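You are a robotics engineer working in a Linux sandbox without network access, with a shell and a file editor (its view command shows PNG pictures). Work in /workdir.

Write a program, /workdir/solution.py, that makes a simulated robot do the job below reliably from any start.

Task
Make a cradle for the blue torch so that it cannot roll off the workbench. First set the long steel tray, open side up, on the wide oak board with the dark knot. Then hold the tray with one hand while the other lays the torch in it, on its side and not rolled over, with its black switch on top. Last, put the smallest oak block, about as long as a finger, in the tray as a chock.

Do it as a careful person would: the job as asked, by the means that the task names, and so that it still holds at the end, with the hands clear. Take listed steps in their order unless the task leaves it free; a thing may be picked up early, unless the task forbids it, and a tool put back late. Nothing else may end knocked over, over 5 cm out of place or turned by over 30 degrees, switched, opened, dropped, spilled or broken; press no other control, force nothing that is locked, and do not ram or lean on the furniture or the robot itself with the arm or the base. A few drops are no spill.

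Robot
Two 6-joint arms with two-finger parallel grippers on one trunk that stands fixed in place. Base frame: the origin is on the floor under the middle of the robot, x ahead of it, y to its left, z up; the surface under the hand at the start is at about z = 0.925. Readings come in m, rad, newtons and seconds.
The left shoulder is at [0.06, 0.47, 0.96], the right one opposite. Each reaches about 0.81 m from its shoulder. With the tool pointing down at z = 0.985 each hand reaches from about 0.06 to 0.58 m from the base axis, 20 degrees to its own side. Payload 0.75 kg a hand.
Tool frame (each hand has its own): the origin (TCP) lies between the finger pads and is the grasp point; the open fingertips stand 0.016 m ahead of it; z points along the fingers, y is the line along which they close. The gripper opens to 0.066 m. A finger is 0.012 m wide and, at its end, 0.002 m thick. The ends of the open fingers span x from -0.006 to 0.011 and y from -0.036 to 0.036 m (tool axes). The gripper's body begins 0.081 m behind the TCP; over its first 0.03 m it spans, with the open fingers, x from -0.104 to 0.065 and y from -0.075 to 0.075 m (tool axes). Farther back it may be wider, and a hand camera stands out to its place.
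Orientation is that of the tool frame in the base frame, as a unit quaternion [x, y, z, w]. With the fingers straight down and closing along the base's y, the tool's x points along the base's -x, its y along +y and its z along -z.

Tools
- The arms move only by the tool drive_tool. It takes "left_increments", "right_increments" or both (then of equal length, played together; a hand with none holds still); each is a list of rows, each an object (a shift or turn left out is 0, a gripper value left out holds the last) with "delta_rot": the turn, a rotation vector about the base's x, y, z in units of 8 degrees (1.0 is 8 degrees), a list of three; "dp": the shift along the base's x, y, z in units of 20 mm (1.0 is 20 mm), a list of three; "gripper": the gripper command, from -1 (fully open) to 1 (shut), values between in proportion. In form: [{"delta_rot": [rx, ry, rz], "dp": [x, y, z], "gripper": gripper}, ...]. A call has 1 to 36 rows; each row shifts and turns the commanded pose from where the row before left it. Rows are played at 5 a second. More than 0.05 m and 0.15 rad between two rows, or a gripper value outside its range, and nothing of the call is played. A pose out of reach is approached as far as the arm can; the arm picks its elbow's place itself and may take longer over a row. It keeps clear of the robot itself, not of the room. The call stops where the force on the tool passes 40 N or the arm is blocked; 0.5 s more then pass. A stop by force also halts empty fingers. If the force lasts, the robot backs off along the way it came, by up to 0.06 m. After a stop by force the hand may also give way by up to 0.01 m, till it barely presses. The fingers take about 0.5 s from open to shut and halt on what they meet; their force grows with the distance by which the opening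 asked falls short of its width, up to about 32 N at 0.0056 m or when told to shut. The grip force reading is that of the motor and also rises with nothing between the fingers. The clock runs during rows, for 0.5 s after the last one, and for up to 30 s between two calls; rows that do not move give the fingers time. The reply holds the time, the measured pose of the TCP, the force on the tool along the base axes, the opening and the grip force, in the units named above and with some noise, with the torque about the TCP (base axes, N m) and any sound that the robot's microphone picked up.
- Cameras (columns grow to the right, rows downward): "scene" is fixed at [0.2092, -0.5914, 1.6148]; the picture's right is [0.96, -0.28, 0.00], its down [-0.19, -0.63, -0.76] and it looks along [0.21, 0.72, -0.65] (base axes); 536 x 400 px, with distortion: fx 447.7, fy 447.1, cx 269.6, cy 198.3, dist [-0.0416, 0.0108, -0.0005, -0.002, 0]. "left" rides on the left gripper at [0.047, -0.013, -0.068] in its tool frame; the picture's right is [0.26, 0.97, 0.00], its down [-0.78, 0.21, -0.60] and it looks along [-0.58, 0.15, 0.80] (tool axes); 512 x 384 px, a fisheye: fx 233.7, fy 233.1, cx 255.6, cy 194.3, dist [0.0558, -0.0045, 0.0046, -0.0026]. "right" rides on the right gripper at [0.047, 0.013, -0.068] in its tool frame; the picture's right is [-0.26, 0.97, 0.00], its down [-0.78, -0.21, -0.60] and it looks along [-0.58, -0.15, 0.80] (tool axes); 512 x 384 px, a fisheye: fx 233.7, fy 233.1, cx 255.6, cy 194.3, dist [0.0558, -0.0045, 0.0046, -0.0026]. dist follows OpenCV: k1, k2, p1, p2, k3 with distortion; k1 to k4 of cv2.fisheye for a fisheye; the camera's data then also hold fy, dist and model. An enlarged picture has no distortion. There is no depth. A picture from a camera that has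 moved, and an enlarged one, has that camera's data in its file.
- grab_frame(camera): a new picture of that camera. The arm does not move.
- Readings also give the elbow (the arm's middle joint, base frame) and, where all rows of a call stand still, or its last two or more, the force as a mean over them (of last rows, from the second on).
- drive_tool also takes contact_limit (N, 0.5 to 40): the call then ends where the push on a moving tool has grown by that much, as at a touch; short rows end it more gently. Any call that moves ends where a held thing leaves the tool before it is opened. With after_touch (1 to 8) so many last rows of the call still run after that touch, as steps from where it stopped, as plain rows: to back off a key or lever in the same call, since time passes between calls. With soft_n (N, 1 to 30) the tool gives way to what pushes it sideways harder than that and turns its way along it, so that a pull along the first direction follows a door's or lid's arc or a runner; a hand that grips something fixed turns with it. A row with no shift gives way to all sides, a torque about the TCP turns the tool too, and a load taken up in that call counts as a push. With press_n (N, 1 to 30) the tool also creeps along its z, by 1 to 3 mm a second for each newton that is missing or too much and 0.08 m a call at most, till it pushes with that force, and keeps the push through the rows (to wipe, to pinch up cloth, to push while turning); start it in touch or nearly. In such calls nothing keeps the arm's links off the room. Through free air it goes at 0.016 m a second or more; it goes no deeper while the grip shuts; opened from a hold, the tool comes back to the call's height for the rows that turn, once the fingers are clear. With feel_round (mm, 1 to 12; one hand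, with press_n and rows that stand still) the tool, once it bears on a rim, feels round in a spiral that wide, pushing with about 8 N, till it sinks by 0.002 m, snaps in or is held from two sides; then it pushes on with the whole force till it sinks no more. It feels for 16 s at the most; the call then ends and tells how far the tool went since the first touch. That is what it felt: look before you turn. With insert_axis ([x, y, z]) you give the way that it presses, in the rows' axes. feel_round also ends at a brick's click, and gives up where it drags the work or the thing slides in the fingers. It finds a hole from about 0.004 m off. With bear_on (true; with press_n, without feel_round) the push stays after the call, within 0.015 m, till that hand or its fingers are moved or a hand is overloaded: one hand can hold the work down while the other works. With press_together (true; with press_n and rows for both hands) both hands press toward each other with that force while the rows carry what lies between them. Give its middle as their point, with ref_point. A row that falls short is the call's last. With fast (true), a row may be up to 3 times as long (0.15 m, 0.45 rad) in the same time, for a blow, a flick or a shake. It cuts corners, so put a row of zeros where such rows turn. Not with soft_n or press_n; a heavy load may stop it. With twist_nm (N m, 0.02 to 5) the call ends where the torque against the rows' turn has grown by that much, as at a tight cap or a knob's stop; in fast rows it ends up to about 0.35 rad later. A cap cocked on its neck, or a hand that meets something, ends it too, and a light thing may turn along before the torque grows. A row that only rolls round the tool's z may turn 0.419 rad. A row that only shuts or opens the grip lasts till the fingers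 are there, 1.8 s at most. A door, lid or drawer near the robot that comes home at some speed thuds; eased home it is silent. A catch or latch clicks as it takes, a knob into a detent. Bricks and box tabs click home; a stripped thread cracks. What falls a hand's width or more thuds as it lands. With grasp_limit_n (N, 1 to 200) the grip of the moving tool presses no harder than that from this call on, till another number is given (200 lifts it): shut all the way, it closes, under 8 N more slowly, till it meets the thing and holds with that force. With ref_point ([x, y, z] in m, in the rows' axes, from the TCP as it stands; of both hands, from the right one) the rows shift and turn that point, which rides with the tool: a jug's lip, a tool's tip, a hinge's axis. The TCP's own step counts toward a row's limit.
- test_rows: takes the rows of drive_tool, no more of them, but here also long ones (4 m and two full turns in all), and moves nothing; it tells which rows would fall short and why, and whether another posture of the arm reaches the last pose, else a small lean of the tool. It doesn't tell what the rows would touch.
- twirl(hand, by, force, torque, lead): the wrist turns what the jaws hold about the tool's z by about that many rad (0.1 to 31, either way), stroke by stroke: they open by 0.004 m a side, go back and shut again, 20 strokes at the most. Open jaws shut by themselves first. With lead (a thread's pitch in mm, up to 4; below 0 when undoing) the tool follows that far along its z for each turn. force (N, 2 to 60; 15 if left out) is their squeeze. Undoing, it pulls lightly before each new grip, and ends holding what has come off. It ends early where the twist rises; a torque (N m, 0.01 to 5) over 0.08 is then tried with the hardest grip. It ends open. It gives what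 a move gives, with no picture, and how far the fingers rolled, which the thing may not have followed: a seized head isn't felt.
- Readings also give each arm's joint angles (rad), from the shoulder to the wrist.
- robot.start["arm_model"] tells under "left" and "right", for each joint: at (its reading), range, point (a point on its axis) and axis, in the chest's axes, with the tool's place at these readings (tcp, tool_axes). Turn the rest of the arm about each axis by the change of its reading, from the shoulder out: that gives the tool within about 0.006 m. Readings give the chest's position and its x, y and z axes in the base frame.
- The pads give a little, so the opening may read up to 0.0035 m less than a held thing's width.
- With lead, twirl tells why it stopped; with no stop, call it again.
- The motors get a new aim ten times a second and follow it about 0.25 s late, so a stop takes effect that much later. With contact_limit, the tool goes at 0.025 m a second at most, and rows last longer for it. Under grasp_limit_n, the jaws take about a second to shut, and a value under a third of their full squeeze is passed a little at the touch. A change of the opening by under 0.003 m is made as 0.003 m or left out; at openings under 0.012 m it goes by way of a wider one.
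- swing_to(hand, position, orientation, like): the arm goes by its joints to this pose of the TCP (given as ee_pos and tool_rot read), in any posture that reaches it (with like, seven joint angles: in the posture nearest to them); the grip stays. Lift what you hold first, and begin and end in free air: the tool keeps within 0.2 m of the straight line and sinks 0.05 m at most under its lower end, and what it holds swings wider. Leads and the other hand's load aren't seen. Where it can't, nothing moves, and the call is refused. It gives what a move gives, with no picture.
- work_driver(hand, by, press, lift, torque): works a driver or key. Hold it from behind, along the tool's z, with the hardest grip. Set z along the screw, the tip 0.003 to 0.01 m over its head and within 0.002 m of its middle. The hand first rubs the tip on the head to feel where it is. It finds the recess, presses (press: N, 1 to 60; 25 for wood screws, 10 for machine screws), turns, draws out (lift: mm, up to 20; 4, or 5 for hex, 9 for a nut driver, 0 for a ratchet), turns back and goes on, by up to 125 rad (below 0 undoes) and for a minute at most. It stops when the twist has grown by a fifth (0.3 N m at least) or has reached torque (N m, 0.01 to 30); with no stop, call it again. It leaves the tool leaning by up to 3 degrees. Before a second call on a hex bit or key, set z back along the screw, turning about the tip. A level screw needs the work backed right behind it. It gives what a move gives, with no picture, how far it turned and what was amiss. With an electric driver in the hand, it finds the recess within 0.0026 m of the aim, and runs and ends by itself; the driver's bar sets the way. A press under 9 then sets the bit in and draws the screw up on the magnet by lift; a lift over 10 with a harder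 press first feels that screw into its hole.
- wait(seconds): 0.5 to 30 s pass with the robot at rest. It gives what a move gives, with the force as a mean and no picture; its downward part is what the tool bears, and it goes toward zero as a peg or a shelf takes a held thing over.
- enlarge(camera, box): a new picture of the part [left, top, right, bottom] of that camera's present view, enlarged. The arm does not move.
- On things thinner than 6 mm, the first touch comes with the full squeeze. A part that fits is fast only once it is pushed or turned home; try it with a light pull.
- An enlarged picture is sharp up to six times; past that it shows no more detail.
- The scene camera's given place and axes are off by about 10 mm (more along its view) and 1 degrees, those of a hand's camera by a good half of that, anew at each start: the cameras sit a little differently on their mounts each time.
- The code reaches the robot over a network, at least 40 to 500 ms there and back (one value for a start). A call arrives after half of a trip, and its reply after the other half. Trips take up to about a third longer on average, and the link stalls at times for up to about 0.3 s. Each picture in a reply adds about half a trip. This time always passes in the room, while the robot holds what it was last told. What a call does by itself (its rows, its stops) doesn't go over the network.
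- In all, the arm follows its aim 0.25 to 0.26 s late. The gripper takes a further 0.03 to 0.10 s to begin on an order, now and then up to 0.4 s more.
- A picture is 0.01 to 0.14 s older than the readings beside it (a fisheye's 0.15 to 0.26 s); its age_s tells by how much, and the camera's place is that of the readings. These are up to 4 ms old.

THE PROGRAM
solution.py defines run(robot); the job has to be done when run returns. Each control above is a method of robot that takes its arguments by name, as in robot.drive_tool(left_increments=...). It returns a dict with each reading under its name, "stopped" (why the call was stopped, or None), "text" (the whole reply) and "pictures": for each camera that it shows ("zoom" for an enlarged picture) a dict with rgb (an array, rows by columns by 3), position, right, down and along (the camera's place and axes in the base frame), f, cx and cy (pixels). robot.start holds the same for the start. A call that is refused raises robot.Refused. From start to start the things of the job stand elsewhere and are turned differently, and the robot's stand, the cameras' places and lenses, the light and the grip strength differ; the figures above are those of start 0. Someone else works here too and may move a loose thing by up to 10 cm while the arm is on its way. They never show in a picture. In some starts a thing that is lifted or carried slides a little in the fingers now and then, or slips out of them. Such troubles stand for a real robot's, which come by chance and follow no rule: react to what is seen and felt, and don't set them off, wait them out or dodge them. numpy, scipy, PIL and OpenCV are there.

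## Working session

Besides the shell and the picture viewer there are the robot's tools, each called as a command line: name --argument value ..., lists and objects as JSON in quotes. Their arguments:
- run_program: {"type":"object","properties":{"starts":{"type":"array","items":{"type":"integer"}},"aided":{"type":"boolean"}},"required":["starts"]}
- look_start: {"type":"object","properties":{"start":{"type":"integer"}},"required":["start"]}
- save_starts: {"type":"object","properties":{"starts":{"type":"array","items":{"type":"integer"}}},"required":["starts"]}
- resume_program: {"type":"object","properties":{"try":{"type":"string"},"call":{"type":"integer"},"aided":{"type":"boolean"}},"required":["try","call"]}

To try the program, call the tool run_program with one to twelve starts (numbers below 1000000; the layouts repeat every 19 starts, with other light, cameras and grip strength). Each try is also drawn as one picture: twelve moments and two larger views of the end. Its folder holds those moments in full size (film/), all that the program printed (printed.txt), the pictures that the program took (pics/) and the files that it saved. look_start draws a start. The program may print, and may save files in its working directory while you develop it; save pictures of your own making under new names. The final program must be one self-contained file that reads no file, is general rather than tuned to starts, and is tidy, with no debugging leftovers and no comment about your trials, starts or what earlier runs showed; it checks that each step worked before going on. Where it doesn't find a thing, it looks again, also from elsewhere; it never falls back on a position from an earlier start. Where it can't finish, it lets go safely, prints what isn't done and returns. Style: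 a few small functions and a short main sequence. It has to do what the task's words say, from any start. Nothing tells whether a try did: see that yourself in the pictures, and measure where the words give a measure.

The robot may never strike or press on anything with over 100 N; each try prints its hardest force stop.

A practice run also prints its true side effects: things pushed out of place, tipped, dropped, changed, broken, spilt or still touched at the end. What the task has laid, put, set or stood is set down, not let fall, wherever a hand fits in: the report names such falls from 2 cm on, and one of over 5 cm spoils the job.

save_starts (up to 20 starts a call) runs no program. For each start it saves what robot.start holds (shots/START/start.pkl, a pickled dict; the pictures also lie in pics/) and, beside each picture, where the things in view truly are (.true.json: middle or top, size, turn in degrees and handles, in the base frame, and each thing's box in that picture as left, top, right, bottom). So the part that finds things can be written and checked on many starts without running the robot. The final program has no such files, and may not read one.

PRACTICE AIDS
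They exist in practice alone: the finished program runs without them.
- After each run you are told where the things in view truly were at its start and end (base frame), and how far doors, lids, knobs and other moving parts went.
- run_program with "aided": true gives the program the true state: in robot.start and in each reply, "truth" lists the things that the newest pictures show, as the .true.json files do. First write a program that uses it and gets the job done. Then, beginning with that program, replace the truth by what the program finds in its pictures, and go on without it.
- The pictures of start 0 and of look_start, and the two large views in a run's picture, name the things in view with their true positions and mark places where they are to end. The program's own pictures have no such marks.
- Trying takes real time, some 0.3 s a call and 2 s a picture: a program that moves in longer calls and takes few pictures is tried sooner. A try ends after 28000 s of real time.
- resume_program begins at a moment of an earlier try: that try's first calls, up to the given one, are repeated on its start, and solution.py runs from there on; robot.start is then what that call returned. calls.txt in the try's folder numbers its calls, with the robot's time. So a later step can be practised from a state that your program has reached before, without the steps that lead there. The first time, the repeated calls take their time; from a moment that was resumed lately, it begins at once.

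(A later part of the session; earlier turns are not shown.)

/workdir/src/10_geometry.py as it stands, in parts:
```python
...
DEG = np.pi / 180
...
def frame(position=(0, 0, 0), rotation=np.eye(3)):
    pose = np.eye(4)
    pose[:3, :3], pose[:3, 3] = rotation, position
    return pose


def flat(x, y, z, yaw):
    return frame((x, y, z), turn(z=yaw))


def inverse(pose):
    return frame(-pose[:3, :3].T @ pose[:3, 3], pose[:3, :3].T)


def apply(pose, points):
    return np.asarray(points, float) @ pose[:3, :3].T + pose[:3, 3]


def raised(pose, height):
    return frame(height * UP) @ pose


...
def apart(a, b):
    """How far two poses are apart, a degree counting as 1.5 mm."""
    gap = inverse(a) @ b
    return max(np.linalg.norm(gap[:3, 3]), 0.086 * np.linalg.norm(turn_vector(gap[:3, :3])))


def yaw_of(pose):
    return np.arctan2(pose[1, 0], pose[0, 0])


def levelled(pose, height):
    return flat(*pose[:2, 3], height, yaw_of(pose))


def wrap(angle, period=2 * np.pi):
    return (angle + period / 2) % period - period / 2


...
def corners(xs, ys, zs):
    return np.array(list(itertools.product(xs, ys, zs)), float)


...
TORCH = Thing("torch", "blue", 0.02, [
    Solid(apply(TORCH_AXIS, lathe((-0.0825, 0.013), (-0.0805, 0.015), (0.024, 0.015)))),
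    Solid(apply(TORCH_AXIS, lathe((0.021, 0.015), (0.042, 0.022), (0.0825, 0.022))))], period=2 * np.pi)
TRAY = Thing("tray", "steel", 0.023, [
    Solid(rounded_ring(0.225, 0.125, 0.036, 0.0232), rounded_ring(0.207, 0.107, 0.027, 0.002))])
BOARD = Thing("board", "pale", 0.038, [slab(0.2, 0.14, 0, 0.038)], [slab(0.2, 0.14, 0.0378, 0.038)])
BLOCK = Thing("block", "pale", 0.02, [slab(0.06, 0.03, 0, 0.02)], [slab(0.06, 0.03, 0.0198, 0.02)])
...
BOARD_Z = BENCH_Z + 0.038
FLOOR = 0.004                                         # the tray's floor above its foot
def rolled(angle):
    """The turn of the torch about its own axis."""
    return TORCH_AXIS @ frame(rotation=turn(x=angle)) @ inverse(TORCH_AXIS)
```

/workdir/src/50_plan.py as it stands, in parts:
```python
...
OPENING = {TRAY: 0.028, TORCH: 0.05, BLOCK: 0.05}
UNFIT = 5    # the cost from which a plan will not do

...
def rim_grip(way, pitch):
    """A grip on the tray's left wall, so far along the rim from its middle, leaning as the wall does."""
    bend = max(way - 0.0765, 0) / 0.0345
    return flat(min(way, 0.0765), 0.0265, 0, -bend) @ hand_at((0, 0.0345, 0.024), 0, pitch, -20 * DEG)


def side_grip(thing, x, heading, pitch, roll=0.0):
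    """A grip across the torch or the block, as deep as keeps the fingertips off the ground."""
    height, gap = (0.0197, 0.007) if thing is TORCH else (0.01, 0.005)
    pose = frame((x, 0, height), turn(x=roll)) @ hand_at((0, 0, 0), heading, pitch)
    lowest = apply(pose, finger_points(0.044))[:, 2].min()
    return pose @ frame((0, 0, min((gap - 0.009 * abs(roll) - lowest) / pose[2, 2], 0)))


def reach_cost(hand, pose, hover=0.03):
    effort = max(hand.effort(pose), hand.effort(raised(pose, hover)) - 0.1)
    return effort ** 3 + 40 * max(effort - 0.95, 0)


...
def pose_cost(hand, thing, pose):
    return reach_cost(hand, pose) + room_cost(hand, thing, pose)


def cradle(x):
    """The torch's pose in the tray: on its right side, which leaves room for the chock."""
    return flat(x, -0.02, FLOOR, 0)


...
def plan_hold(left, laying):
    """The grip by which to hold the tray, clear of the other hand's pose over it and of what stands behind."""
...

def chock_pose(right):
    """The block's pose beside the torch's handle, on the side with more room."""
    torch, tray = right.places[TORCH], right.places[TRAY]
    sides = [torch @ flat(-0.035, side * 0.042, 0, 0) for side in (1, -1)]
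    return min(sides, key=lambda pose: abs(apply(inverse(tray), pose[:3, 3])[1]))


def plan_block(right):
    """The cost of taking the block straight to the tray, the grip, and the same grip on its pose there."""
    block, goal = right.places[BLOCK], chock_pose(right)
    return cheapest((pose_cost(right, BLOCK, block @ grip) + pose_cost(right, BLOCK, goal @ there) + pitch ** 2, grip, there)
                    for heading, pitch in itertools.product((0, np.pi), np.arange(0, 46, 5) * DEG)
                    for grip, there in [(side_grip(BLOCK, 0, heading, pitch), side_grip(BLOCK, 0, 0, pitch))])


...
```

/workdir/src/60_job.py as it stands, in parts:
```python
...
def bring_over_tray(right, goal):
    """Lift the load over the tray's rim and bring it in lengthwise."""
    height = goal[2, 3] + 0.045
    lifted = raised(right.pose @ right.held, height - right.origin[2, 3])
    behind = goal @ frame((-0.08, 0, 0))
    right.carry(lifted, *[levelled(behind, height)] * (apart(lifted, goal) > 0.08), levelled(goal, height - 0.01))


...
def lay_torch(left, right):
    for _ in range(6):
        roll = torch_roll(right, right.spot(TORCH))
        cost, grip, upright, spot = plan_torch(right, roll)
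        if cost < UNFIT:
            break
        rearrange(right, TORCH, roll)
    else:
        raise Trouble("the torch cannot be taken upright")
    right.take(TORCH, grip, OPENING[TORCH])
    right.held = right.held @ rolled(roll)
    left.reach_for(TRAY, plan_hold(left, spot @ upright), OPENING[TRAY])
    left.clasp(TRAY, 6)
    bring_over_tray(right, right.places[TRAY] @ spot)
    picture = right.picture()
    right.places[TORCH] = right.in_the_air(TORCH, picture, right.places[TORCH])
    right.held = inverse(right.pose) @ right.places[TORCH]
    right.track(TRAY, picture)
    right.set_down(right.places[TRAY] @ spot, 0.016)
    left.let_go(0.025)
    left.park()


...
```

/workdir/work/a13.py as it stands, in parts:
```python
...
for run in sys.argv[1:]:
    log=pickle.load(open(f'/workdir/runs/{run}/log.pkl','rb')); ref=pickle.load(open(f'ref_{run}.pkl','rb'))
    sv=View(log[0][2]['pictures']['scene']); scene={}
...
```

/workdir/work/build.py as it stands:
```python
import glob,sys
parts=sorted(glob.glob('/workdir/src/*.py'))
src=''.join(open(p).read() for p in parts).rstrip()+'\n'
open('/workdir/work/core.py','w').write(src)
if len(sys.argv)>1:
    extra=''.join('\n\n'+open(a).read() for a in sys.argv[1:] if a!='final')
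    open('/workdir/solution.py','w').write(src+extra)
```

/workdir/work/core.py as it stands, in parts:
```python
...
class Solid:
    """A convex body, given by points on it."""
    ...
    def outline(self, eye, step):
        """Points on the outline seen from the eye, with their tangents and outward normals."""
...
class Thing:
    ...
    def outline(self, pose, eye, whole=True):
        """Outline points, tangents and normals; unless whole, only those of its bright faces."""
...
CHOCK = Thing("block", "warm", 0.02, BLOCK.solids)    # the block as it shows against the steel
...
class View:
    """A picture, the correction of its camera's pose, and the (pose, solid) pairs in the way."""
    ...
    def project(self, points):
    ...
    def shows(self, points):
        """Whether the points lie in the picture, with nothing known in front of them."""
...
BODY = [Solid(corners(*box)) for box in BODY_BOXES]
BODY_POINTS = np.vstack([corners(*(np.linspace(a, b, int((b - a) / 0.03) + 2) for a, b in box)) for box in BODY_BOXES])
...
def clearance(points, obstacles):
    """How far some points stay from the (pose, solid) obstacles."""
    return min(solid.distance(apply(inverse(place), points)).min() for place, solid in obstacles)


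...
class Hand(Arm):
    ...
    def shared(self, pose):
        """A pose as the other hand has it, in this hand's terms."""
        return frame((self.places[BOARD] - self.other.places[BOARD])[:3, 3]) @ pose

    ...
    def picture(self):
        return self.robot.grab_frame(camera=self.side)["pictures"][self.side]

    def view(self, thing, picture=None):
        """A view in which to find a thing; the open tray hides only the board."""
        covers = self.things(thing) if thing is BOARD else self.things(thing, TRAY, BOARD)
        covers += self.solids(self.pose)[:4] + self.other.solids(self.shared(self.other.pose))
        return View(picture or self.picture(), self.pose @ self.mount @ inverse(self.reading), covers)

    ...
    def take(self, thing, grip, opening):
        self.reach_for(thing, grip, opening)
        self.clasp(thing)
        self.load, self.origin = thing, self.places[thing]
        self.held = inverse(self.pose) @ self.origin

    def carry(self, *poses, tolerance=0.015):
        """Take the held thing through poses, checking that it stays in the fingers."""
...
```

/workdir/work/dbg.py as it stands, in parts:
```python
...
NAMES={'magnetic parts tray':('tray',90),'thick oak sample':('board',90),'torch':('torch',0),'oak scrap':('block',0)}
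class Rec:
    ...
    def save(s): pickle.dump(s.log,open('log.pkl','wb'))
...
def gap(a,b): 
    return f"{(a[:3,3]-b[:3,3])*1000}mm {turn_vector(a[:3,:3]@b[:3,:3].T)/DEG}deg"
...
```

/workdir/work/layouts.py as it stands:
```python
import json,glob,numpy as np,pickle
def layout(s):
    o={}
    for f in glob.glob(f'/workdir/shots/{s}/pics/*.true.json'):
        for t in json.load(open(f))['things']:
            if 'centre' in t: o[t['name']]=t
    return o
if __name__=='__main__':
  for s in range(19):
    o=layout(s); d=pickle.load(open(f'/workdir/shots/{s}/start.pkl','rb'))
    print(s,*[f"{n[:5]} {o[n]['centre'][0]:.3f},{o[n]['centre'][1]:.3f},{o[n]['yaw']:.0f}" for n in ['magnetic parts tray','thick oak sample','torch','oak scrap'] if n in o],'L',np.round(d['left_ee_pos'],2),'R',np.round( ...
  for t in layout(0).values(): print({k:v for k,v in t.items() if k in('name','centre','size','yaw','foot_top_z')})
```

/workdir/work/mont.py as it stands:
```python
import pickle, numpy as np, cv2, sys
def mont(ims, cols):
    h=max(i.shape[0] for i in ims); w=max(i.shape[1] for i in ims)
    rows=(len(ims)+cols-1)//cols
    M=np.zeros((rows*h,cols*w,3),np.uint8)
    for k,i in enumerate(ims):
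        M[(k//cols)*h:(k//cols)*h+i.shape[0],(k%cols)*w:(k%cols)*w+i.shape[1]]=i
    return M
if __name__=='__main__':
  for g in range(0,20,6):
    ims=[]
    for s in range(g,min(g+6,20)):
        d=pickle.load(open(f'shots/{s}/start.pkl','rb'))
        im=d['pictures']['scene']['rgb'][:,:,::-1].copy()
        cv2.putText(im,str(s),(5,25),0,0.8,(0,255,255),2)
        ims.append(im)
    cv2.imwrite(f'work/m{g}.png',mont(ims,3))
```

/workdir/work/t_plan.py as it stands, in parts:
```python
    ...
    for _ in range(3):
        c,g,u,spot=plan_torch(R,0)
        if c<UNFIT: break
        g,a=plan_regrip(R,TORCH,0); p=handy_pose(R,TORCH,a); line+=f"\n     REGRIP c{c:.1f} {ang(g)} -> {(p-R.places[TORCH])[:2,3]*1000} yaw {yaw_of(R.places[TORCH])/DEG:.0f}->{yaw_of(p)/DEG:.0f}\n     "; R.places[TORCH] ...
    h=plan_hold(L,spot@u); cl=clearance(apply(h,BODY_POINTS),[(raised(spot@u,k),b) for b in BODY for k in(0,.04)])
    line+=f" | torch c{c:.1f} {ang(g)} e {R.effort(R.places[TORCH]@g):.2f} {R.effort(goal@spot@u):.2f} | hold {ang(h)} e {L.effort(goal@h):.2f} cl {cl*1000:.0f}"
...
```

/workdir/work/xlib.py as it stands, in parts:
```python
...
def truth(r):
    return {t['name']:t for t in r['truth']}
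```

View /workdir/work/s.png

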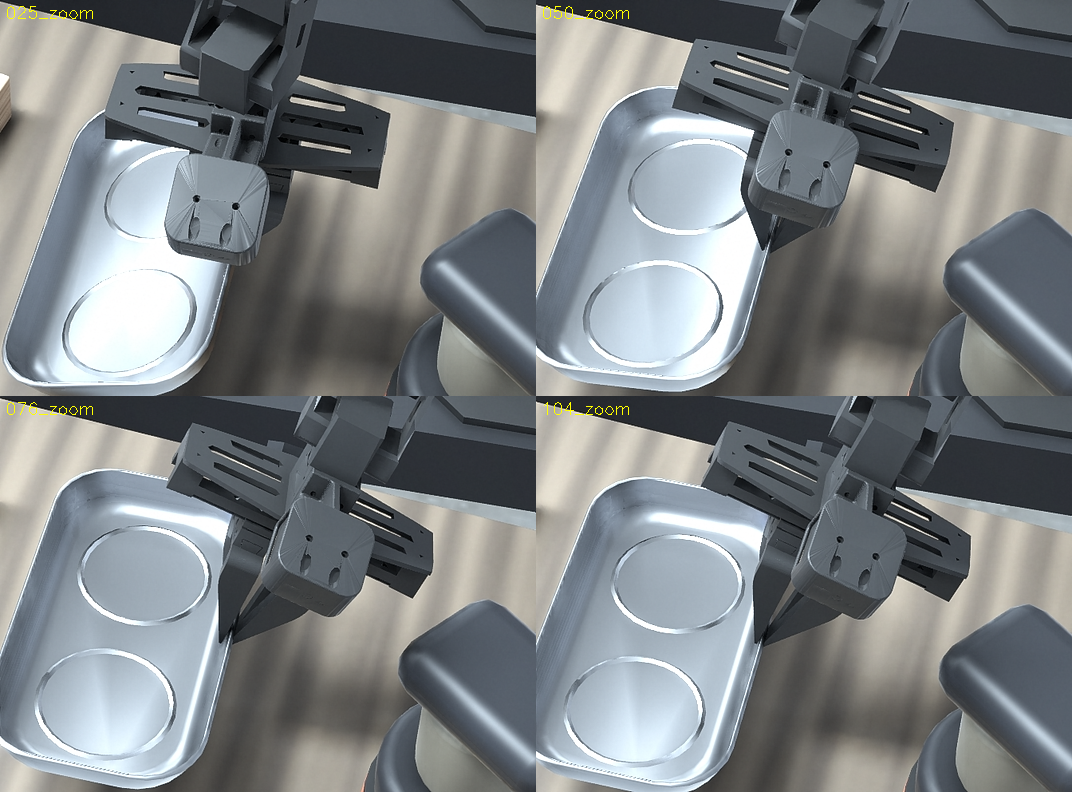

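```bash
cd /workdir && python3 - <<'E'
p='/workdir/src/50_plan.py'; s=open(p).read()
a=s.index('def cradle(x):'); b=s.index('def chock_pose(right):')
s=s[:a]+'''class Laying:
    """The ways for the right hand to lay a torch that is rolled by some angle, and for the left to hold the tray."""

    def __init__(self, roll=0.0):
        self.lays, self.holds, costs = [], [], []
        for (x, grip_x, cost), pitch, lean in itertools.product([(0, 0.008, 0), (-0.008, 0, 0.5), (-0.012, -0.012, 2)],
                                                                np.arange(15, 46, 10) * DEG, (0, 12 * DEG)):
            steepest = max(lean, lean + roll, key=abs)
            grip = rolled(lean - steepest) @ side_grip(TORCH, grip_x, 0, pitch, steepest)
            self.lays.append((flat(x, -0.02, FLOOR, 0), grip))    # on the right side, which leaves room for the chock
            costs.append(cost + pitch ** 2 + 10 * steepest ** 2 + UNFIT * (abs(steepest) > 27 * DEG))
        self.costs = np.empty((len(costs), 0))
        for way, pitch in itertools.product((0, 0.03, 0.05, 0.07), np.arange(-20, 31, 10) * DEG):
            self.holds.append(rim_grip(way, pitch))
            body = apply(self.holds[-1], BODY_POINTS)
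            gaps = [clearance(body, [(raised(spot @ grip, height), solid) for solid in BODY for height in (0, 0.04)])
                    for spot, grip in self.lays]
            self.costs = np.c_[self.costs, costs + (np.maximum(0.035 - np.array(gaps), 0) / 0.02) ** 2 + pitch ** 2]

    def cheapest(self, left, right, tray, pick_costs=0):
        """The cost, the torch's pose in the tray, the grip on it and the hold, with the tray where the left has it."""
        lay_costs = np.array([reach_cost(right, right.shared(tray) @ spot @ grip) for spot, grip in self.lays])
        beyond = np.array([apply(tray @ hold, BODY_POINTS)[:, 0].max() - tray[0, 3] - 0.1 for hold in self.holds])
        hold_costs = [reach_cost(left, tray @ hold) for hold in self.holds] + (np.maximum(beyond, 0) / 0.03) ** 2
        costs = self.costs + (lay_costs + pick_costs)[:, None] + hold_costs
        lay, hold = np.unravel_index(np.argmin(costs), costs.shape)
        return costs[lay, hold], *self.lays[lay], self.holds[hold]


def plan_tray(left, right):
    """The grip on the tray, and the pose on the board where it suits both arms."""
    board, laying, options = left.places[BOARD], Laying(), []
    picks = [(reach_cost(left, left.places[TRAY] @ grip, 0.06) + pitch ** 2, grip)
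             for pitch in np.arange(15, 36, 10) * DEG for grip in [rim_grip(0, pitch)]]
    shifts = sorted(corners(*[np.linspace(-0.024, 0.024, 5)] * 2, [0]), key=np.linalg.norm)
    for shift, yaw in itertools.product(shifts, np.arange(0, 70, 7.5) * DEG):
        goal = flat(*(board[:3, 3] + shift)[:2], BOARD_Z, yaw)
        cost, grip = cheapest((cost + reach_cost(left, goal @ grip), grip) for cost, grip in picks)
        cost += (np.linalg.norm(shift) / 0.025) ** 2 + 0.5 * abs(wrap(yaw - yaw_of(board), np.pi))
        if not options or cost < cheapest(options)[0]:
            options.append((cost + laying.cheapest(left, right, goal)[0], grip, goal))
    return cheapest(options)[1:]


def plan_torch(left, right, roll):
    """What it adds to the cost to take the torch as it lies, its pose in the tray, the grip on it and the hold."""
    laying, torch = Laying(roll), right.places[TORCH] @ rolled(roll)
    pick_costs = [pose_cost(right, TORCH, torch @ grip) for _, grip in laying.lays]
    cost, *plan = laying.cheapest(left, right, left.places[TRAY], pick_costs)
    return cost - Laying().cheapest(left, right, left.places[TRAY])[0], *plan


'''+s[b:]
s=s.replace('''pose_cost(right, BLOCK, block @ grip) + pose_cost(right, BLOCK, goal @ there) + pitch ** 2''','''pose_cost(right, BLOCK, block @ grip) + reach_cost(right, goal @ there) + pitch ** 2''')
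s=s.replace("UNFIT = 5 ","UNFIT = 3 ")
open(p,'w').write(s)
p='/workdir/src/60_job.py'; s=open(p).read()
s=s.replace("cost, grip, upright, spot = plan_torch(right, roll)","cost, spot, grip, hold = plan_torch(left, right, roll)")
s=s.replace("right.take(TORCH, grip, OPENING[TORCH])","right.take(TORCH, rolled(roll) @ grip, OPENING[TORCH])")
s=s.replace("plan_hold(left, spot @ upright)","hold")
open(p,'w').write(s)
p='/workdir/work/t_plan.py'; s=open(p).read()
s=s.replace("c,g,u,spot=plan_torch(R,0)","c,spot,g,h=plan_torch(L,R,0); u=g").replace("h=plan_hold(L,spot@u); ","")
open(p,'w').write(s)
E
python3 work/build.py; python3 work/t_plan.py
```

```text
 0 tray x0 z24 hd-0 p15 r-20 yaw 45 (mis 49) off [-12.  12.] e 0.00 0.50
     REGRIP c3.1 x8 z23 hd180 p0 r0 -> [ 46. -32.] yaw -150->-13
      | torch c0.0 x5 z24 hd-0 p35 r0 e 0.00 0.01 | hold x70 z24 hd-0 p-20 r-20 e 0.39 cl 31 | block c0.5 x6 z23 hd180 p25 r0 e 0.61 0.00 4.1s
 1 tray x0 z24 hd-0 p15 r-20 yaw 45 (mis 41) off [-12. -12.] e 0.00 0.00 | torch c0.1 x4 z23 hd-0 p45 r0 e 0.00 0.71 | hold x70 z24 hd-0 p-10 r-20 e 0.06 cl 37
     REGRIP c26.5 x8 z25 hd167 p32 r-10 e 0.71 -> [-146.  -46.] yaw -74->-28
      | block c0.5 x-10 z22 hd-0 p40 r0 e 0.00 0.27 6.1s
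 2 tray x0 z24 hd-0 p15 r-20 yaw 45 (mis -48) off [0. 0.] e 0.00 0.35 | torch c0.0 x5 z24 hd-0 p35 r0 e 0.00 0.00 | hold x70 z24 hd-0 p-20 r-20 e 0.00 cl 31 | block c0.2 x-6 z23 hd-0 p25 r0 e 0.21 0.00 1.7s
 3 tray x0 z24 hd-0 p15 r-20 yaw 45 (mis 45) off [0. 0.] e 0.00 0.00 | torch c2.2 x-15 z24 hd-0 p35 r0 e 0.67 0.74 | hold x70 z24 hd-0 p0 r-20 e 0.00 cl 32 | block c0.5 x-9 z22 hd-0 p35 r0 e 0.11 0.39 3.0s
 4 tray x0 z24 hd-0 p15 r-20 yaw 45 (mis 53) off [0. 0.] e 0.00 0.00 | torch c1.4 x3 z27 hd0 p35 r12 e 0.70 0.73 | hold x50 z24 hd-0 p-10 r-20 e 0.00 cl 31 | block c0.5 x-10 z22 hd-0 p40 r0 e 0.26 0.00 2.1s
 5 tray x0 z24 hd-0 p15 r-20 yaw 45 (mis 61) off [0. 0.] e 0.00 0.00 | torch c0.1 x4 z23 hd-0 p45 r0 e 0.13 0.19 | hold x70 z24 hd-0 p-10 r-20 e 0.00 cl 37 | block c0.4 x-9 z22 hd-0 p35 r0 e 0.14 0.02 3.0s
 6 tray x0 z24 hd-0 p15 r-20 yaw 45 (mis -47) off [-12. -12.] e 0.00 0.00
     REGRIP c7.0 x8 z23 hd180 p0 r0 -> [ 46. -36.] yaw -73->1
      | torch c0.1 x4 z23 hd-0 p45 r0 e 0.00 0.75 | hold x70 z24 hd-0 p-10 r-20 e 0.11 cl 37 | block c0.5 x-10 z22 hd-0 p40 r0 e 0.00 0.31 5.8s
 7 tray x0 z24 hd-0 p15 r-20 yaw 45 (mis 54) off [0. 0.] e 0.00 0.00 | torch c0.1 x4 z23 hd-0 p45 r0 e 0.00 0.32 | hold x70 z24 hd-0 p-10 r-20 e 0.03 cl 37 | block c0.4 x-9 z22 hd-0 p35 r0 e 0.08 0.19 2.9s
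 8 tray x0 z24 hd-0 p15 r-20 yaw 45 (mis 30) off [0. 0.] e 0.00 0.33 | torch c0.0 x5 z24 hd-0 p35 r0 e 0.00 0.08 | hold x70 z24 hd-0 p-20 r-20 e 0.25 cl 31 | block c0.2 x-6 z23 hd-0 p25 r0 e 0.00 0.00 2.3s
 9 tray x0 z24 hd-0 p15 r-20 yaw 45 (mis 35) off [0. 0.] e 0.00 0.06 | torch c0.1 x4 z23 hd-0 p45 r0 e 0.06 0.18 | hold x70 z24 hd-0 p-10 r-20 e 0.12 cl 37 | block c0.4 x-7 z22 hd-0 p30 r0 e 0.00 0.35 2.8s
10 tray x0 z24 hd-0 p15 r-20 yaw 45 (mis -30) off [-12.   0.] e 0.00 0.00 | torch c0.5 x2 z26 hd0 p45 r12 e 0.60 0.62 | hold x70 z24 hd-0 p-10 r-20 e 0.00 cl 36 | block c0.5 x-10 z22 hd-0 p40 r0 e 0.16 0.26 4.5s
11 tray x0 z24 hd-0 p15 r-20 yaw 45 (mis 21) off [-12.  12.] e 0.00 0.73 | torch c0.4 x5 z24 hd-0 p35 r0 e 0.75 0.16 | hold x70 z24 hd-0 p-20 r-20 e 0.68 cl 31
     REGRIP c15.4 x-14 z23 hd-13 p47 r-10 e 0.30 -> [0. 0.] yaw 77->2
      | block c0.5 x-9 z22 hd-0 p35 r0 e 0.41 0.00 3.8s
12 tray x0 z24 hd-0 p25 r-20 yaw 15 (mis -70) off [-24.  24.] e 0.00 0.60 | torch c0.7 x-5 z27 hd0 p35 r12 e 0.88 0.00 | hold x50 z24 hd-0 p30 r-20 e 0.82 cl 10 | block c0.3 x-7 z22 hd-0 p30 r0 e 0.00 0.15 2.3s
13 tray x0 z24 hd-0 p15 r-20 yaw 45 (mis 4) off [0. 0.] e 0.00 0.00 | torch c0.3 x4 z23 hd-0 p45 r0 e 0.58 0.46 | hold x70 z24 hd-0 p-10 r-20 e 0.00 cl 37 | block c0.4 x-9 z22 hd-0 p35 r0 e 0.00 0.33 2.7s
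14 tray x0 z24 hd-0 p15 r-20 yaw 45 (mis 61) off [0. 0.] e 0.00 0.00 | torch c0.7 x3 z27 hd0 p35 r12 e 0.35 0.67 | hold x50 z24 hd-0 p-10 r-20 e 0.00 cl 31
     REGRIP c45.4 x8 z24 hd155 p34 r-9 e 0.65 -> [-176.  -27.] yaw -73->-15
      | block c0.4 x-9 z22 hd-0 p35 r0 e 0.00 0.11 3.7s
15 tray x0 z24 hd-0 p15 r-20 yaw 45 (mis 55) off [-12.  12.] e 0.00 0.66 | torch c0.0 x5 z24 hd-0 p35 r0 e 0.00 0.00 | hold x70 z24 hd-0 p-20 r-20 e 0.46 cl 31
     REGRIP c31.9 x-10 z26 hd13 p35 r20 e 0.55 -> [-129.  -29.] yaw -37->27
      | block c0.1 x-3 z22 hd-0 p15 r0 e 0.00 0.26 3.9s
16 tray x0 z24 hd-0 p15 r-20 yaw 45 (mis 31) off [ 0. 12.] e 0.00 0.49 | torch c0.2 x4 z27 hd0 p25 r12 e 0.08 0.37 | hold x70 z24 hd-0 p-10 r-20 e 0.27 cl 31 | block c0.2 x-6 z23 hd-0 p25 r0 e 0.12 0.00 3.2s
17 tray x0 z24 hd-0 p15 r-20 yaw 30 (mis 30) off [-12. -12.] e 0.00 0.00 | torch c1.3 x-16 z23 hd-0 p45 r0 e 0.57 0.85 | hold x50 z24 hd-0 p0 r-20 e 0.28 cl 29 | block c1.4 x-11 z21 hd-0 p45 r0 e 0.67 0.71 6.1s
18 tray x0 z24 hd-0 p15 r-20 yaw 45 (mis 57) off [0. 0.] e 0.00 0.00 | torch c0.1 x4 z23 hd-0 p45 r0 e 0.25 0.42 | hold x70 z24 hd-0 p-10 r-20 e 0.00 cl 37
     REGRIP c49.2 x13 z23 hd155 p49 r-9 e 0.42 -> [-174.  -89.] yaw -66->-23
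      | block c0.4 x-9 z22 hd-0 p35 r0 e 0.00 0.30 4.2s
```

```bash
cd /workdir && python3 - <<'E'
p='/workdir/src/50_plan.py'; s=open(p).read()
s=s.replace('''    shifts = sorted(corners(*[np.linspace(-0.024, 0.024, 5)] * 2, [0]), key=np.linalg.norm)
    for shift, yaw in itertools.product(shifts, np.arange(0, 70, 7.5) * DEG):
        goal = flat(*(board[:3, 3] + shift)[:2], BOARD_Z, yaw)
        cost, grip = cheapest((cost + reach_cost(left, goal @ grip), grip) for cost, grip in picks)
        cost += (np.linalg.norm(shift) / 0.025) ** 2 + 0.5 * abs(wrap(yaw - yaw_of(board), np.pi))
''','''    shifts = sorted(corners(*[np.linspace(-1.2, 1.2, 7)] * 2, [0]), key=np.linalg.norm)
    for shift, yaw in itertools.product(shifts, np.arange(10, 65, 10) * DEG):
        goal = flat(*apply(board, shift * [0.03, 0.021, 0])[:2], BOARD_Z, yaw)
        cost, grip = cheapest((cost + reach_cost(left, goal @ grip), grip) for cost, grip in picks)
        cost += shift @ shift + 0.8 * abs(wrap(yaw - yaw_of(board), np.pi))
''')
s=s.replace('''        if not options or cost < cheapest(options)[0]:
            options.append((cost + laying''','''        if not options or cost + laying.costs.min() < cheapest(options)[0]:
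            options.append((cost + laying''')
open(p,'w').write(s)
E
cat > work/trace.py <<'E'
"""dev wrapper: logs calls and prints belief against truth"""
import traceback,time as _time
_run=run; RB=[None]; EVENTS=[]
def _n(): return len(RB[0].log)-1
def _say(*a): print(f"[{_n()}]",*a)
def _truth(name):
    rb=RB[0]
    if name not in rb.truth or 'centre' not in rb.truth[name]: return ''
    t=rb.truth[name]; return f"T({t['centre'][0]:.3f},{t['centre'][1]:.3f},z{t['foot_top_z'][0]:.3f} y{t['yaw']+NAMES[t['name']][1]:.0f} t{t['tilt']:.0f})"
def _p(p): return f"({p[0,3]:.3f},{p[1,3]:.3f},z{p[2,3]:.3f} y{yaw_of(p)/DEG:.0f} r{np.arcsin(p[2,1])/DEG:.0f} p{-np.arcsin(p[2,0])/DEG:.0f})"
def _ang(g):
    y=g[:3,1]
    return f"x{g[0,3]*1000:.0f} hd{np.arctan2(-y[0],y[1])/DEG:.0f} p{np.arcsin(g[2,0]/np.hypot(g[2,0],g[2,2]))/-DEG:.0f} r{np.arcsin(y[2])/DEG:.0f}"
_LAST=[None]
_bf=best_fit
def best_fit(view,thing,guess,pivot,slack,spread,yaw_spread):
    r=_bf(view,thing,guess,pivot,slack,spread,yaw_spread)
    EVENTS.append(dict(n=_n(),pic=RB[0].picno(view.picture),cam=view.pose,covers=[(p,s.points) for p,s in view.covers],thing=thing.name,cue=thing.cue,guess=guess,pivot=pivot,slack=slack,spread=spread,yaw_spread=yaw_spread,fit=r[1] and (r[1].skew@r[1].pose)))
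    if r[1] and (_LAST[0] is None or r[0]>_LAST[0][0]): _LAST[0]=r
    return r
def _q():
    r=_LAST[0]; _LAST[0]=None
    return '' if r is None else f"m{r[1].matched:.2f} s{r[1].support:.2f} st{r[1].strain:.1f}"
Rec.picno=lambda s,pic:next((i for i,(n,k,r) in enumerate(s.log) if any(p is pic for p in r.get('pictures',{}).values())),-1)
def _wrap(owner,name,after):
    f=getattr(owner,name) if owner else globals()[name]
    def g(*a,**k):
        try: r=f(*a,**k)
        except Trouble as e:
            if not getattr(e,'told',0): _say('TROUBLE',name,e); e.told=1
            raise
        t=after(r,*a,**k)
        if t: _say(t)
        return r
    if owner: setattr(owner,name,g)
    else: globals()[name]=g
_wrap(Hand,'find',lambda r,h,th,*a,**k:f"{h.side[0]} find {th.name} "+(f"{_p(h.places[th])} {_q()}" if r else 'NO')+f" {_truth(th.name)}")
_wrap(Hand,'in_the_air',lambda r,h,th,pic,guess:f"{h.side[0]} air {th.name} {_p(r)} guess {_p(guess)} {_q()} {_truth(th.name)}")
_wrap(Hand,'clasp',lambda r,h,th,*a:f"{h.side[0]} clasp {th.name} {h.opening:.4f} rel {(inverse(h.places[th])@h.pose)[:3,3]*1000} {_ang(inverse(h.places[th])@h.pose)}")
_wrap(Hand,'touch_down',lambda r,h,p:f"{h.side[0]} down {gap(h.pose,p)} aim {(h.aim-h.reading)[2,3]*1000:.0f} open {h.opening:.4f}")
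_wrap(Hand,'get_bearings',lambda r,h:f"{h.side[0]} bearings {h.wrist_offsets/DEG} rise {h.rise*1000:.0f} mount {h.mount[:3,3]*1000}")
_wrap(None,'switch_roll',lambda r,*a:f"roll {r if r is None else round(r/DEG)}")
_wrap(None,'plan_tray',lambda r,l,_:f"plan tray {_ang(r[0])} {_p(r[1])} off {(r[1]-l.places[BOARD])[:2,3]*1000}")
_wrap(None,'plan_torch',lambda r,*a:f"plan torch c{r[0]:.1f} x{r[1][0,3]*1000:.0f} {_ang(r[2])} hold {_ang(r[3])}")
_wrap(None,'plan_block',lambda r,*a:f"plan block c{r[0]:.1f} {_ang(r[1])}")
_wrap(None,'plan_regrip',lambda r,*a:f"plan regrip {_ang(r[0])} -> {_ang(r[1])}")
_wrap(None,'handy_pose',lambda r,*a:f"handy {_p(r)}")
_wrap(Hand,'move',lambda *a,**k:None)
_wrap(Hand,'carry',lambda *a,**k:None)
def run(robot):
    import sys,io
    RB[0]=rb=Rec(robot); out=sys.stdout; sys.stdout=buf=io.StringIO(); t0=_time.time()
    try: _run(rb)
    except Exception: traceback.print_exc(file=buf,limit=-3)
    finally:
        sys.stdout=out; rb.save(); pickle.dump(EVENTS,open('events.pkl','wb')); open('trace.txt','w').write(buf.getvalue())
        print('\n'.join(l for l in buf.getvalue().split('\n') if l and (l[0]!='[' or 'TROUBLE' in l))[-700:])
        print('calls',_n(),'clock',[r['clock'] for _,_,r in rb.log if 'clock' in r][-1],f'real {_time.time()-t0:.0f}')
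E
python3 work/build.py work/dbg.py work/trace.py; python3 work/t_plan.py 0 11 12 17 13
```

```text
 0 tray x0 z24 hd-0 p15 r-20 yaw 50 (mis 54) off [-11.4   9.2] e 0.00 0.65
     REGRIP c3.3 x8 z23 hd180 p0 r0 -> [ 46. -32.] yaw -150->-13
      | torch c0.0 x5 z24 hd-0 p35 r0 e 0.00 0.02 | hold x70 z24 hd-0 p-20 r-20 e 0.22 cl 31 | block c0.5 x6 z23 hd180 p25 r0 e 0.61 0.00 3.1s
11 tray x0 z24 hd-0 p15 r-20 yaw 50 (mis 26) off [-17.8  10.5] e 0.00 0.81 | torch c0.4 x5 z24 hd-0 p35 r0 e 0.75 0.12 | hold x70 z24 hd-0 p-20 r-20 e 0.41 cl 31
     REGRIP c15.5 x-14 z23 hd-13 p47 r-10 e 0.30 -> [0. 0.] yaw 77->2
      | block c0.5 x-9 z22 hd-0 p35 r0 e 0.41 0.00 3.3s
12 tray x0 z24 hd-0 p25 r-20 yaw 30 (mis -55) off [-13.6  37.3] e 0.00 0.74 | torch c0.7 x-5 z27 hd0 p35 r12 e 0.88 0.00 | hold x70 z24 hd-0 p30 r-20 e 0.87 cl 19 | block c0.3 x-6 z23 hd-0 p25 r0 e 0.00 0.32 2.2s
17 tray x0 z24 hd-0 p15 r-20 yaw 30 (mis 30) off [-12.   -8.4] e 0.00 0.00 | torch c1.3 x-16 z23 hd-0 p45 r0 e 0.57 0.89 | hold x50 z24 hd-0 p0 r-20 e 0.25 cl 29 | block c1.5 x-11 z21 hd-0 p45 r0 e 0.67 0.76 6.1s
13 tray x0 z24 hd-0 p15 r-20 yaw 40 (mis -1) off [0. 0.] e 0.00 0.00 | torch c0.3 x4 z23 hd-0 p45 r0 e 0.58 0.46 | hold x70 z24 hd-0 p-10 r-20 e 0.13 cl 37 | block c0.5 x-9 z22 hd-0 p35 r0 e 0.00 0.41 1.4s
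```

run_program --starts '[16,8]' --aided true

```text
start 16: the program ran to its end; ended at 92 s after 56 calls; force stops 0; side effects: chest torch is still touched; magnet tray is still touched; picture: runs/012_start16/film.png
truly, at the start (base frame, m): magnetic parts tray middle [0.521, 0.148, 0.937], turned -90.0 degrees; thick oak sample middle [0.453, -0.041, 0.944], turned 104.0 degrees; torch middle [0.39, -0.272, 0.947], turned 23.0 degrees; magnet tray top [0.521, 0.148, 0.929], turned -90.0 degrees; oak scrap middle [0.615, -0.243, 0.935], turned 17.0 degrees; box of wood screws middle [0.465, 0.476, 0.951], turned -90.0 degrees; long oak offcut middle [0.592, 0.633, 0.944], turned -104.0 degrees; orbital sander middle [0.586, 0.391, 0.995], turned 50.0 degrees
truly, at the end (base frame, m): magnetic parts tray middle [0.449, -0.037, 0.975], turned -50.0 degrees; thick oak sample middle [0.453, -0.041, 0.944], turned 104.0 degrees; torch middle [0.391, -0.273, 0.947], turned 23.0 degrees; magnet tray top [0.449, -0.037, 0.967], turned -50.0 degrees; oak scrap middle [0.615, -0.243, 0.935], turned 17.0 degrees; wood router middle [0.744, 0.064, 1.039], turned -70.0 degrees; orbital sander middle [0.586, 0.391, 0.995], turned 50.0 degrees; coiled cable middle [0.81, -0.139, 0.932], turned -60.0 degrees; box of wood screws middle [0.465, 0.476, 0.951], turned -90.0 degrees
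done 1
Traceback (most recent call last):
  File "solution.py", line 973, in run
    step(left, right)
    ~~~~^^^^^^^^^^^^^
  File "solution.py", line 919, in lay_torch
    bring_over_tray(right, right.places[TRAY] @ spot)
    ~~~~~~~~~~~~~~~^^^^^^^^^^^^^^^^^^^^^^^^^^^^^^^^^^
  File "solution.py", line 892, in bring_over_tray
    right.carry(lifted, *[levelled(behind, height)] * (apart(lifted, goal) > 0.08), levelled(goal, height - 0.01))
                         ~~~~~~~~~~~~~~~~~~~~~~~~~~~^~~~~~~~~~~~~~~~~~~~~~~~~~~~~~
TypeError: can't multiply sequence by non-int of type 'numpy.bool'
calls 56 clock 91.9 real 88

start 8: the program ran to its end; ended at 104 s after 65 calls; force stops 0; side effects: chest torch is still touched; magnet tray is still touched; picture: runs/012_start8/film.png
truly, at the start (base frame, m): magnetic parts tray middle [0.521, 0.198, 0.937], turned -90.0 degrees; thick oak sample middle [0.461, -0.012, 0.944], turned -75.0 degrees; torch middle [0.49, -0.296, 0.947], turned -17.0 degrees; magnet tray top [0.521, 0.198, 0.929], turned -90.0 degrees; oak scrap middle [0.532, -0.166, 0.935], turned 72.0 degrees; box of wood screws middle [0.465, 0.526, 0.951], turned -90.0 degrees; long oak offcut middle [0.593, 0.683, 0.944], turned -104.0 degrees; orbital sander middle [0.586, 0.441, 0.995], turned 50.0 degrees
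truly, at the end (base frame, m): magnetic parts tray middle [0.459, -0.017, 0.975], turned -41.0 degrees; thick oak sample middle [0.461, -0.012, 0.944], turned -75.0 degrees; torch middle [0.49, -0.297, 0.947], turned -17.0 degrees; magnet tray top [0.459, -0.017, 0.967], turned -41.0 degrees; oak scrap middle [0.532, -0.166, 0.935], turned 72.0 degrees; wood router middle [0.744, 0.114, 1.039], turned -70.0 degrees; coiled cable middle [0.81, -0.089, 0.932], turned -60.0 degrees; orbital sander middle [0.586, 0.441, 0.995], turned 50.0 degrees; pencil middle [0.872, -0.291, 0.929], turned -90.0 degrees
done 1
Traceback (most recent call last):
  File "solution.py", line 973, in run
    step(left, right)
    ~~~~^^^^^^^^^^^^^
  File "solution.py", line 919, in lay_torch
    bring_over_tray(right, right.places[TRAY] @ spot)
    ~~~~~~~~~~~~~~~^^^^^^^^^^^^^^^^^^^^^^^^^^^^^^^^^^
  File "solution.py", line 892, in bring_over_tray
    right.carry(lifted, *[levelled(behind, height)] * (apart(lifted, goal) > 0.08), levelled(goal, height - 0.01))
                         ~~~~~~~~~~~~~~~~~~~~~~~~~~~^~~~~~~~~~~~~~~~~~~~~~~~~~~~~~
TypeError: can't multiply sequence by non-int of type 'numpy.bool'
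calls 65 clock 103.9 real 96
```

```bash
cd /workdir && cat runs/012_start16/trace.txt | grep '^\['; cat runs/012_start8/trace.txt | grep '^\['; python3 - <<'E'
p='/workdir/src/60_job.py'; s=open(p).read()
s=s.replace('''    lifted = raised(right.pose @ right.held, height - right.origin[2, 3])
    behind = goal @ frame((-0.08, 0, 0))
    right.carry(lifted, *[levelled(behind, height)] * (apart(lifted, goal) > 0.08), levelled(goal, height - 0.01))
''','''    right.carry(raised(right.pose @ right.held, height - right.origin[2, 3]))
    if apart(right.origin, goal) > 0.08:
        right.carry(levelled(goal @ frame((-0.08, 0, 0)), height))
    right.carry(levelled(goal, height - 0.01), tolerance=0.006)
''')
open(p,'w').write(s)
E
python3 work/build.py work/dbg.py work/trace.py
```

```text
[3] l find board (0.456,-0.040,z0.925 y13 r0 p-0) m0.94 s0.94 st0.4 T(0.453,-0.041,z0.925 y194 t0)
[4] l find board (0.460,-0.037,z0.925 y14 r0 p-0) m0.95 s0.95 st0.0 T(0.453,-0.041,z0.925 y194 t0)
[4] l bearings [ 1.4 -0.6 -1.3] rise 1 mount [ 4.9  5.4 -0.4]
[6] l find tray (0.524,0.156,z0.925 y1 r0 p-0) m0.84 s0.88 st0.6 T(0.521,0.148,z0.925 y0 t0)
[9] r find board (0.439,-0.033,z0.925 y17 r0 p-0) m0.97 s0.97 st0.8 T(0.453,-0.041,z0.925 y194 t0)
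[10] r find board (0.447,-0.039,z0.925 y14 r0 p-0) m0.96 s0.96 st0.1 T(0.453,-0.041,z0.925 y194 t0)
[10] r bearings [1.  1.4 3.4] rise 3 mount [-3.9 -3.6  2.3]
[12] l find tray (0.524,0.156,z0.925 y0 r0 p-0) m0.85 s0.85 st0.3 T(0.521,0.148,z0.925 y0 t0)
[12] plan tray x0 hd-0 p15 r-20 (0.458,-0.029,z0.963 y40 r0 p-0) off [-2.1  8.1]
[15] l find tray (0.522,0.155,z0.925 y-0 r0 p-0) m0.52 s0.88 st0.1 T(0.521,0.148,z0.925 y0 t0)
[17] l find tray (0.521,0.154,z0.925 y0 r0 p-0) m0.45 s0.85 st0.3 T(0.521,0.148,z0.925 y0 t0)
[21] l clasp tray 0.0024 rel [-0.3 60.3 25. ] x-0 hd-0 p15 r-20
[25] r air tray (0.449,-0.024,z0.981 y41 r-0 p-1) guess (0.443,-0.027,z0.981 y40 r2 p-1) m0.78 s0.91 st0.2 T(0.454,-0.028,z0.974 y40 t3)
[29] l down [-1.2 -2.5 -0.9]mm [-0.4  0.2 -0.2]deg aim 10 open 0.0024
[32] r find tray (0.443,-0.034,z0.963 y40 r0 p-0) m0.88 s0.92 st0.2 T(0.449,-0.037,z0.963 y39 t0)
[32] r find torch NO T(0.390,-0.272,z0.925 y23 t0)
[34] r find torch (0.385,-0.271,z0.925 y24 r0 p-0) m1.00 s1.00 st0.7 T(0.390,-0.272,z0.925 y23 t0)
[34] roll -20
[34] plan torch c0.0 x0 x4 hd0 p25 r12 hold x50 hd-0 p-10 r-20
[38] r find torch (0.389,-0.271,z0.925 y24 r0 p-0) m0.59 s0.89 st0.2 T(0.390,-0.272,z0.925 y23 t0)
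[40] r find torch (0.388,-0.271,z0.925 y24 r0 p-0) m0.64 s0.93 st0.5 T(0.390,-0.272,z0.925 y23 t0)
[44] r clasp torch 0.0286 rel [ 4.   0.3 27.6] x4 hd-1 p25 r-8
[48] l find tray (0.457,-0.031,z0.963 y40 r0 p-0) m0.53 s0.92 st0.5 T(0.449,-0.037,z0.963 y39 t0)
[50] l find tray (0.457,-0.032,z0.963 y40 r0 p-0) m0.42 s0.93 st0.1 T(0.449,-0.037,z0.963 y39 t0)
[56] l clasp tray 0.0031 rel [49.5 61.3 22.7] x49 hd0 p-10 r-20
[3] l find board (0.472,0.004,z0.925 y20 r0 p-0) m0.91 s0.96 st1.3 T(0.461,-0.012,z0.925 y15 t0)
[6] l find board (0.464,-0.003,z0.925 y16 r0 p-0) m0.90 s0.94 st0.1 T(0.461,-0.012,z0.925 y15 t0)
[6] l bearings [2.4 1.5 4.7] rise 1 mount [ 0.6  3.  -3.2]
[8] l find tray (0.520,0.210,z0.925 y0 r0 p-0) m0.80 s0.90 st0.4 T(0.521,0.198,z0.925 y0 t0)
[11] r find board (0.461,-0.017,z0.925 y15 r0 p-0) m0.87 s0.95 st0.8 T(0.461,-0.012,z0.925 y15 t0)
[13] r find board (0.458,-0.014,z0.925 y16 r0 p-0) m0.90 s0.93 st0.0 T(0.461,-0.012,z0.925 y15 t0)
[13] r bearings [-1.5  1.8 -1.5] rise 3 mount [ 0.5  2.8 -4.3]
[15] l find tray (0.518,0.210,z0.925 y0 r0 p-0) m0.94 s0.94 st0.2 T(0.521,0.198,z0.925 y0 t0)
[15] plan tray x0 hd-0 p15 r-20 (0.464,-0.004,z0.963 y50 r0 p-0) off [0. 0.]
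[18] l find tray (0.515,0.209,z0.925 y0 r0 p-0) m0.49 s0.89 st0.3 T(0.521,0.198,z0.925 y0 t0)
[21] l find tray (0.514,0.209,z0.925 y0 r0 p-0) m0.43 s0.90 st0.0 T(0.521,0.198,z0.925 y0 t0)
[25] l clasp tray 0.0024 rel [-1.1 59.4 23.7] x-1 hd-0 p15 r-20
[29] r air tray (0.465,-0.005,z0.983 y51 r-1 p-2) guess (0.456,-0.011,z0.985 y50 r2 p-1) m0.62 s0.83 st0.6 T(0.466,-0.007,z0.977 y50 t3)
[33] l down [ 0.5 -2.2 -3.3]mm [-0.1 -0.  -0.2]deg aim 8 open 0.0024
[37] r find tray (0.457,-0.019,z0.963 y50 r0 p-0) m0.94 s0.97 st0.2 T(0.460,-0.018,z0.963 y49 t0)
[37] r find torch NO T(0.490,-0.296,z0.925 y-17 t0)
[39] r find torch (0.484,-0.297,z0.925 y-15 r0 p-0) m0.97 s0.97 st0.6 T(0.490,-0.296,z0.925 y-17 t0)
[39] roll -30
[39] plan torch c0.9 x0 x2 hd2 p35 r12 hold x50 hd-0 p-10 r-20
[42] r find torch (0.487,-0.308,z0.925 y-16 r0 p-0) m0.52 s0.89 st0.7 T(0.490,-0.296,z0.925 y-17 t0)
[45] r find torch (0.481,-0.304,z0.925 y-16 r0 p-0) m0.48 s0.79 st1.0 T(0.490,-0.296,z0.925 y-17 t0)
[49] r find torch (0.481,-0.304,z0.925 y-16 r0 p-0) m0.50 s0.81 st0.1 T(0.490,-0.296,z0.925 y-17 t0)
[55] r clasp torch 0.0280 rel [ 2.4  2.1 27.4] x2 hd0 p36 r-18
[59] l find tray (0.462,-0.007,z0.963 y49 r0 p-0) m0.47 s0.97 st0.5 T(0.460,-0.018,z0.963 y49 t0)
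[61] l find tray (0.462,-0.007,z0.963 y49 r0 p-0) m0.40 s0.97 st0.4 T(0.460,-0.018,z0.963 y49 t0)
[65] l clasp tray 0.0032 rel [49.  62.8 28.2] x49 hd0 p-10 r-21
```

View /workdir/runs/012_start16/film.png

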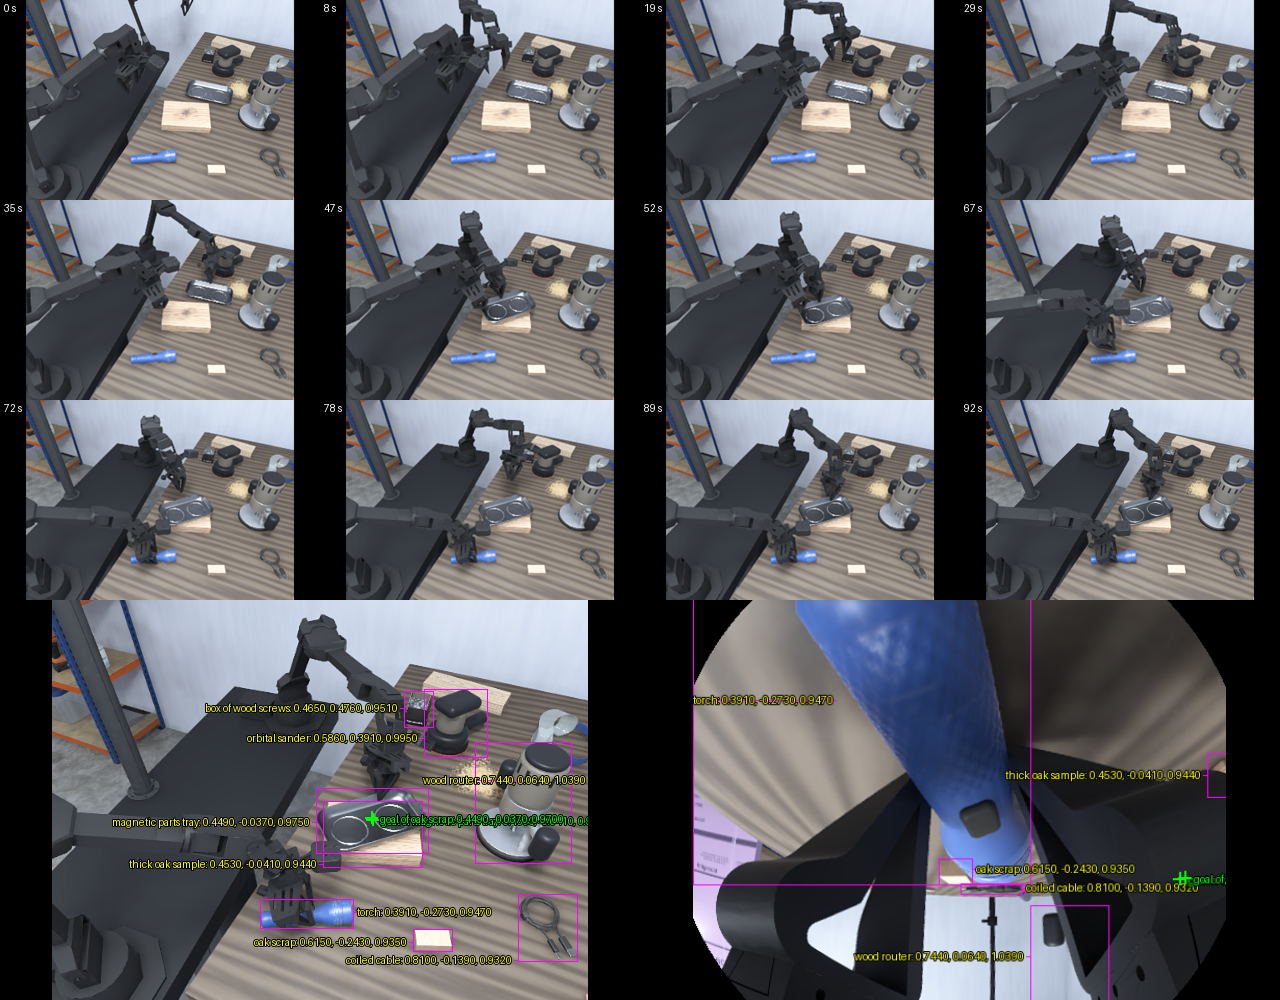

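```bash
cd /workdir && cat > work/ev.py <<'E'
"""offline helpers: replay the fits of a logged run"""
import sys; sys.path.insert(0,'/workdir/work')
from core import *
exec(open('/workdir/work/dbg.py').read())
from mont import mont
THINGS={t.name:t for t in (TRAY,BOARD,TORCH,BLOCK)}
class Fake:
    def __init__(s,r): s.start=r; s.pic=None
def load(run):
    return pickle.load(open(f'/workdir/runs/{run}/log.pkl','rb')),pickle.load(open(f'/workdir/runs/{run}/events.pkl','rb'))
def view_of(log,e):
    pic=list(log[e['pic']][2]['pictures'].values())[0]
    return View(pic,e['cam']@inverse(View(pic).pose),[(p,Solid(s)) for p,s in e['covers']])
def thing_of(e): return CHOCK if e['cue']=='warm' else THINGS[e['thing']]
def draw(view,items,scale=2,im=None):
    if im is None: im=cv2.resize(view.picture['rgb'][...,::-1],None,fx=scale,fy=scale,interpolation=cv2.INTER_CUBIC)
    for th,pose,col in items:
        P=th.outline(pose,view.eye)[0]
        if not len(P): continue
        for u,sh in zip(view.project(P),view.shows(P)):
            if np.all(np.abs(u)<3000): cv2.circle(im,tuple(np.rint(((u+.5)*scale-.5)*8).astype(int)),8 if sh else 4,col if sh else (128,128,128),-1,cv2.LINE_AA,3)
    return im
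if __name__=='__main__':
    # ev.py run n n n ...: overlays of guess (red) and fit (green)
    import os
    ims=[]; sc=float(os.environ.get('SC',1.25))
    for a in sys.argv[1:]:
        if '_' in a: log,E=load(a); run_=a; continue
        es=[e for e in E if e['n']==int(a)]; v=view_of(log,es[0]); im=None
        for e in es:
            v=view_of(log,e); im=draw(v,[(thing_of(e),e['guess'],(0,0,255))]*(e['fit'] is None)+[(thing_of(e),e['fit'],(0,255,0))]*(e['fit'] is not None),sc,im)
        cv2.putText(im,f'{run_} {a}',(5,18),0,0.55,(0,255,255),1); ims.append(im)
    cv2.imwrite('/workdir/work/s.png',mont(ims,min(len(ims),int(os.environ.get('COLS',2)))))
E
SC=1.5 python3 work/ev.py 012_start16 34 40 012_start8 39 49
```

```text
(no output)
```

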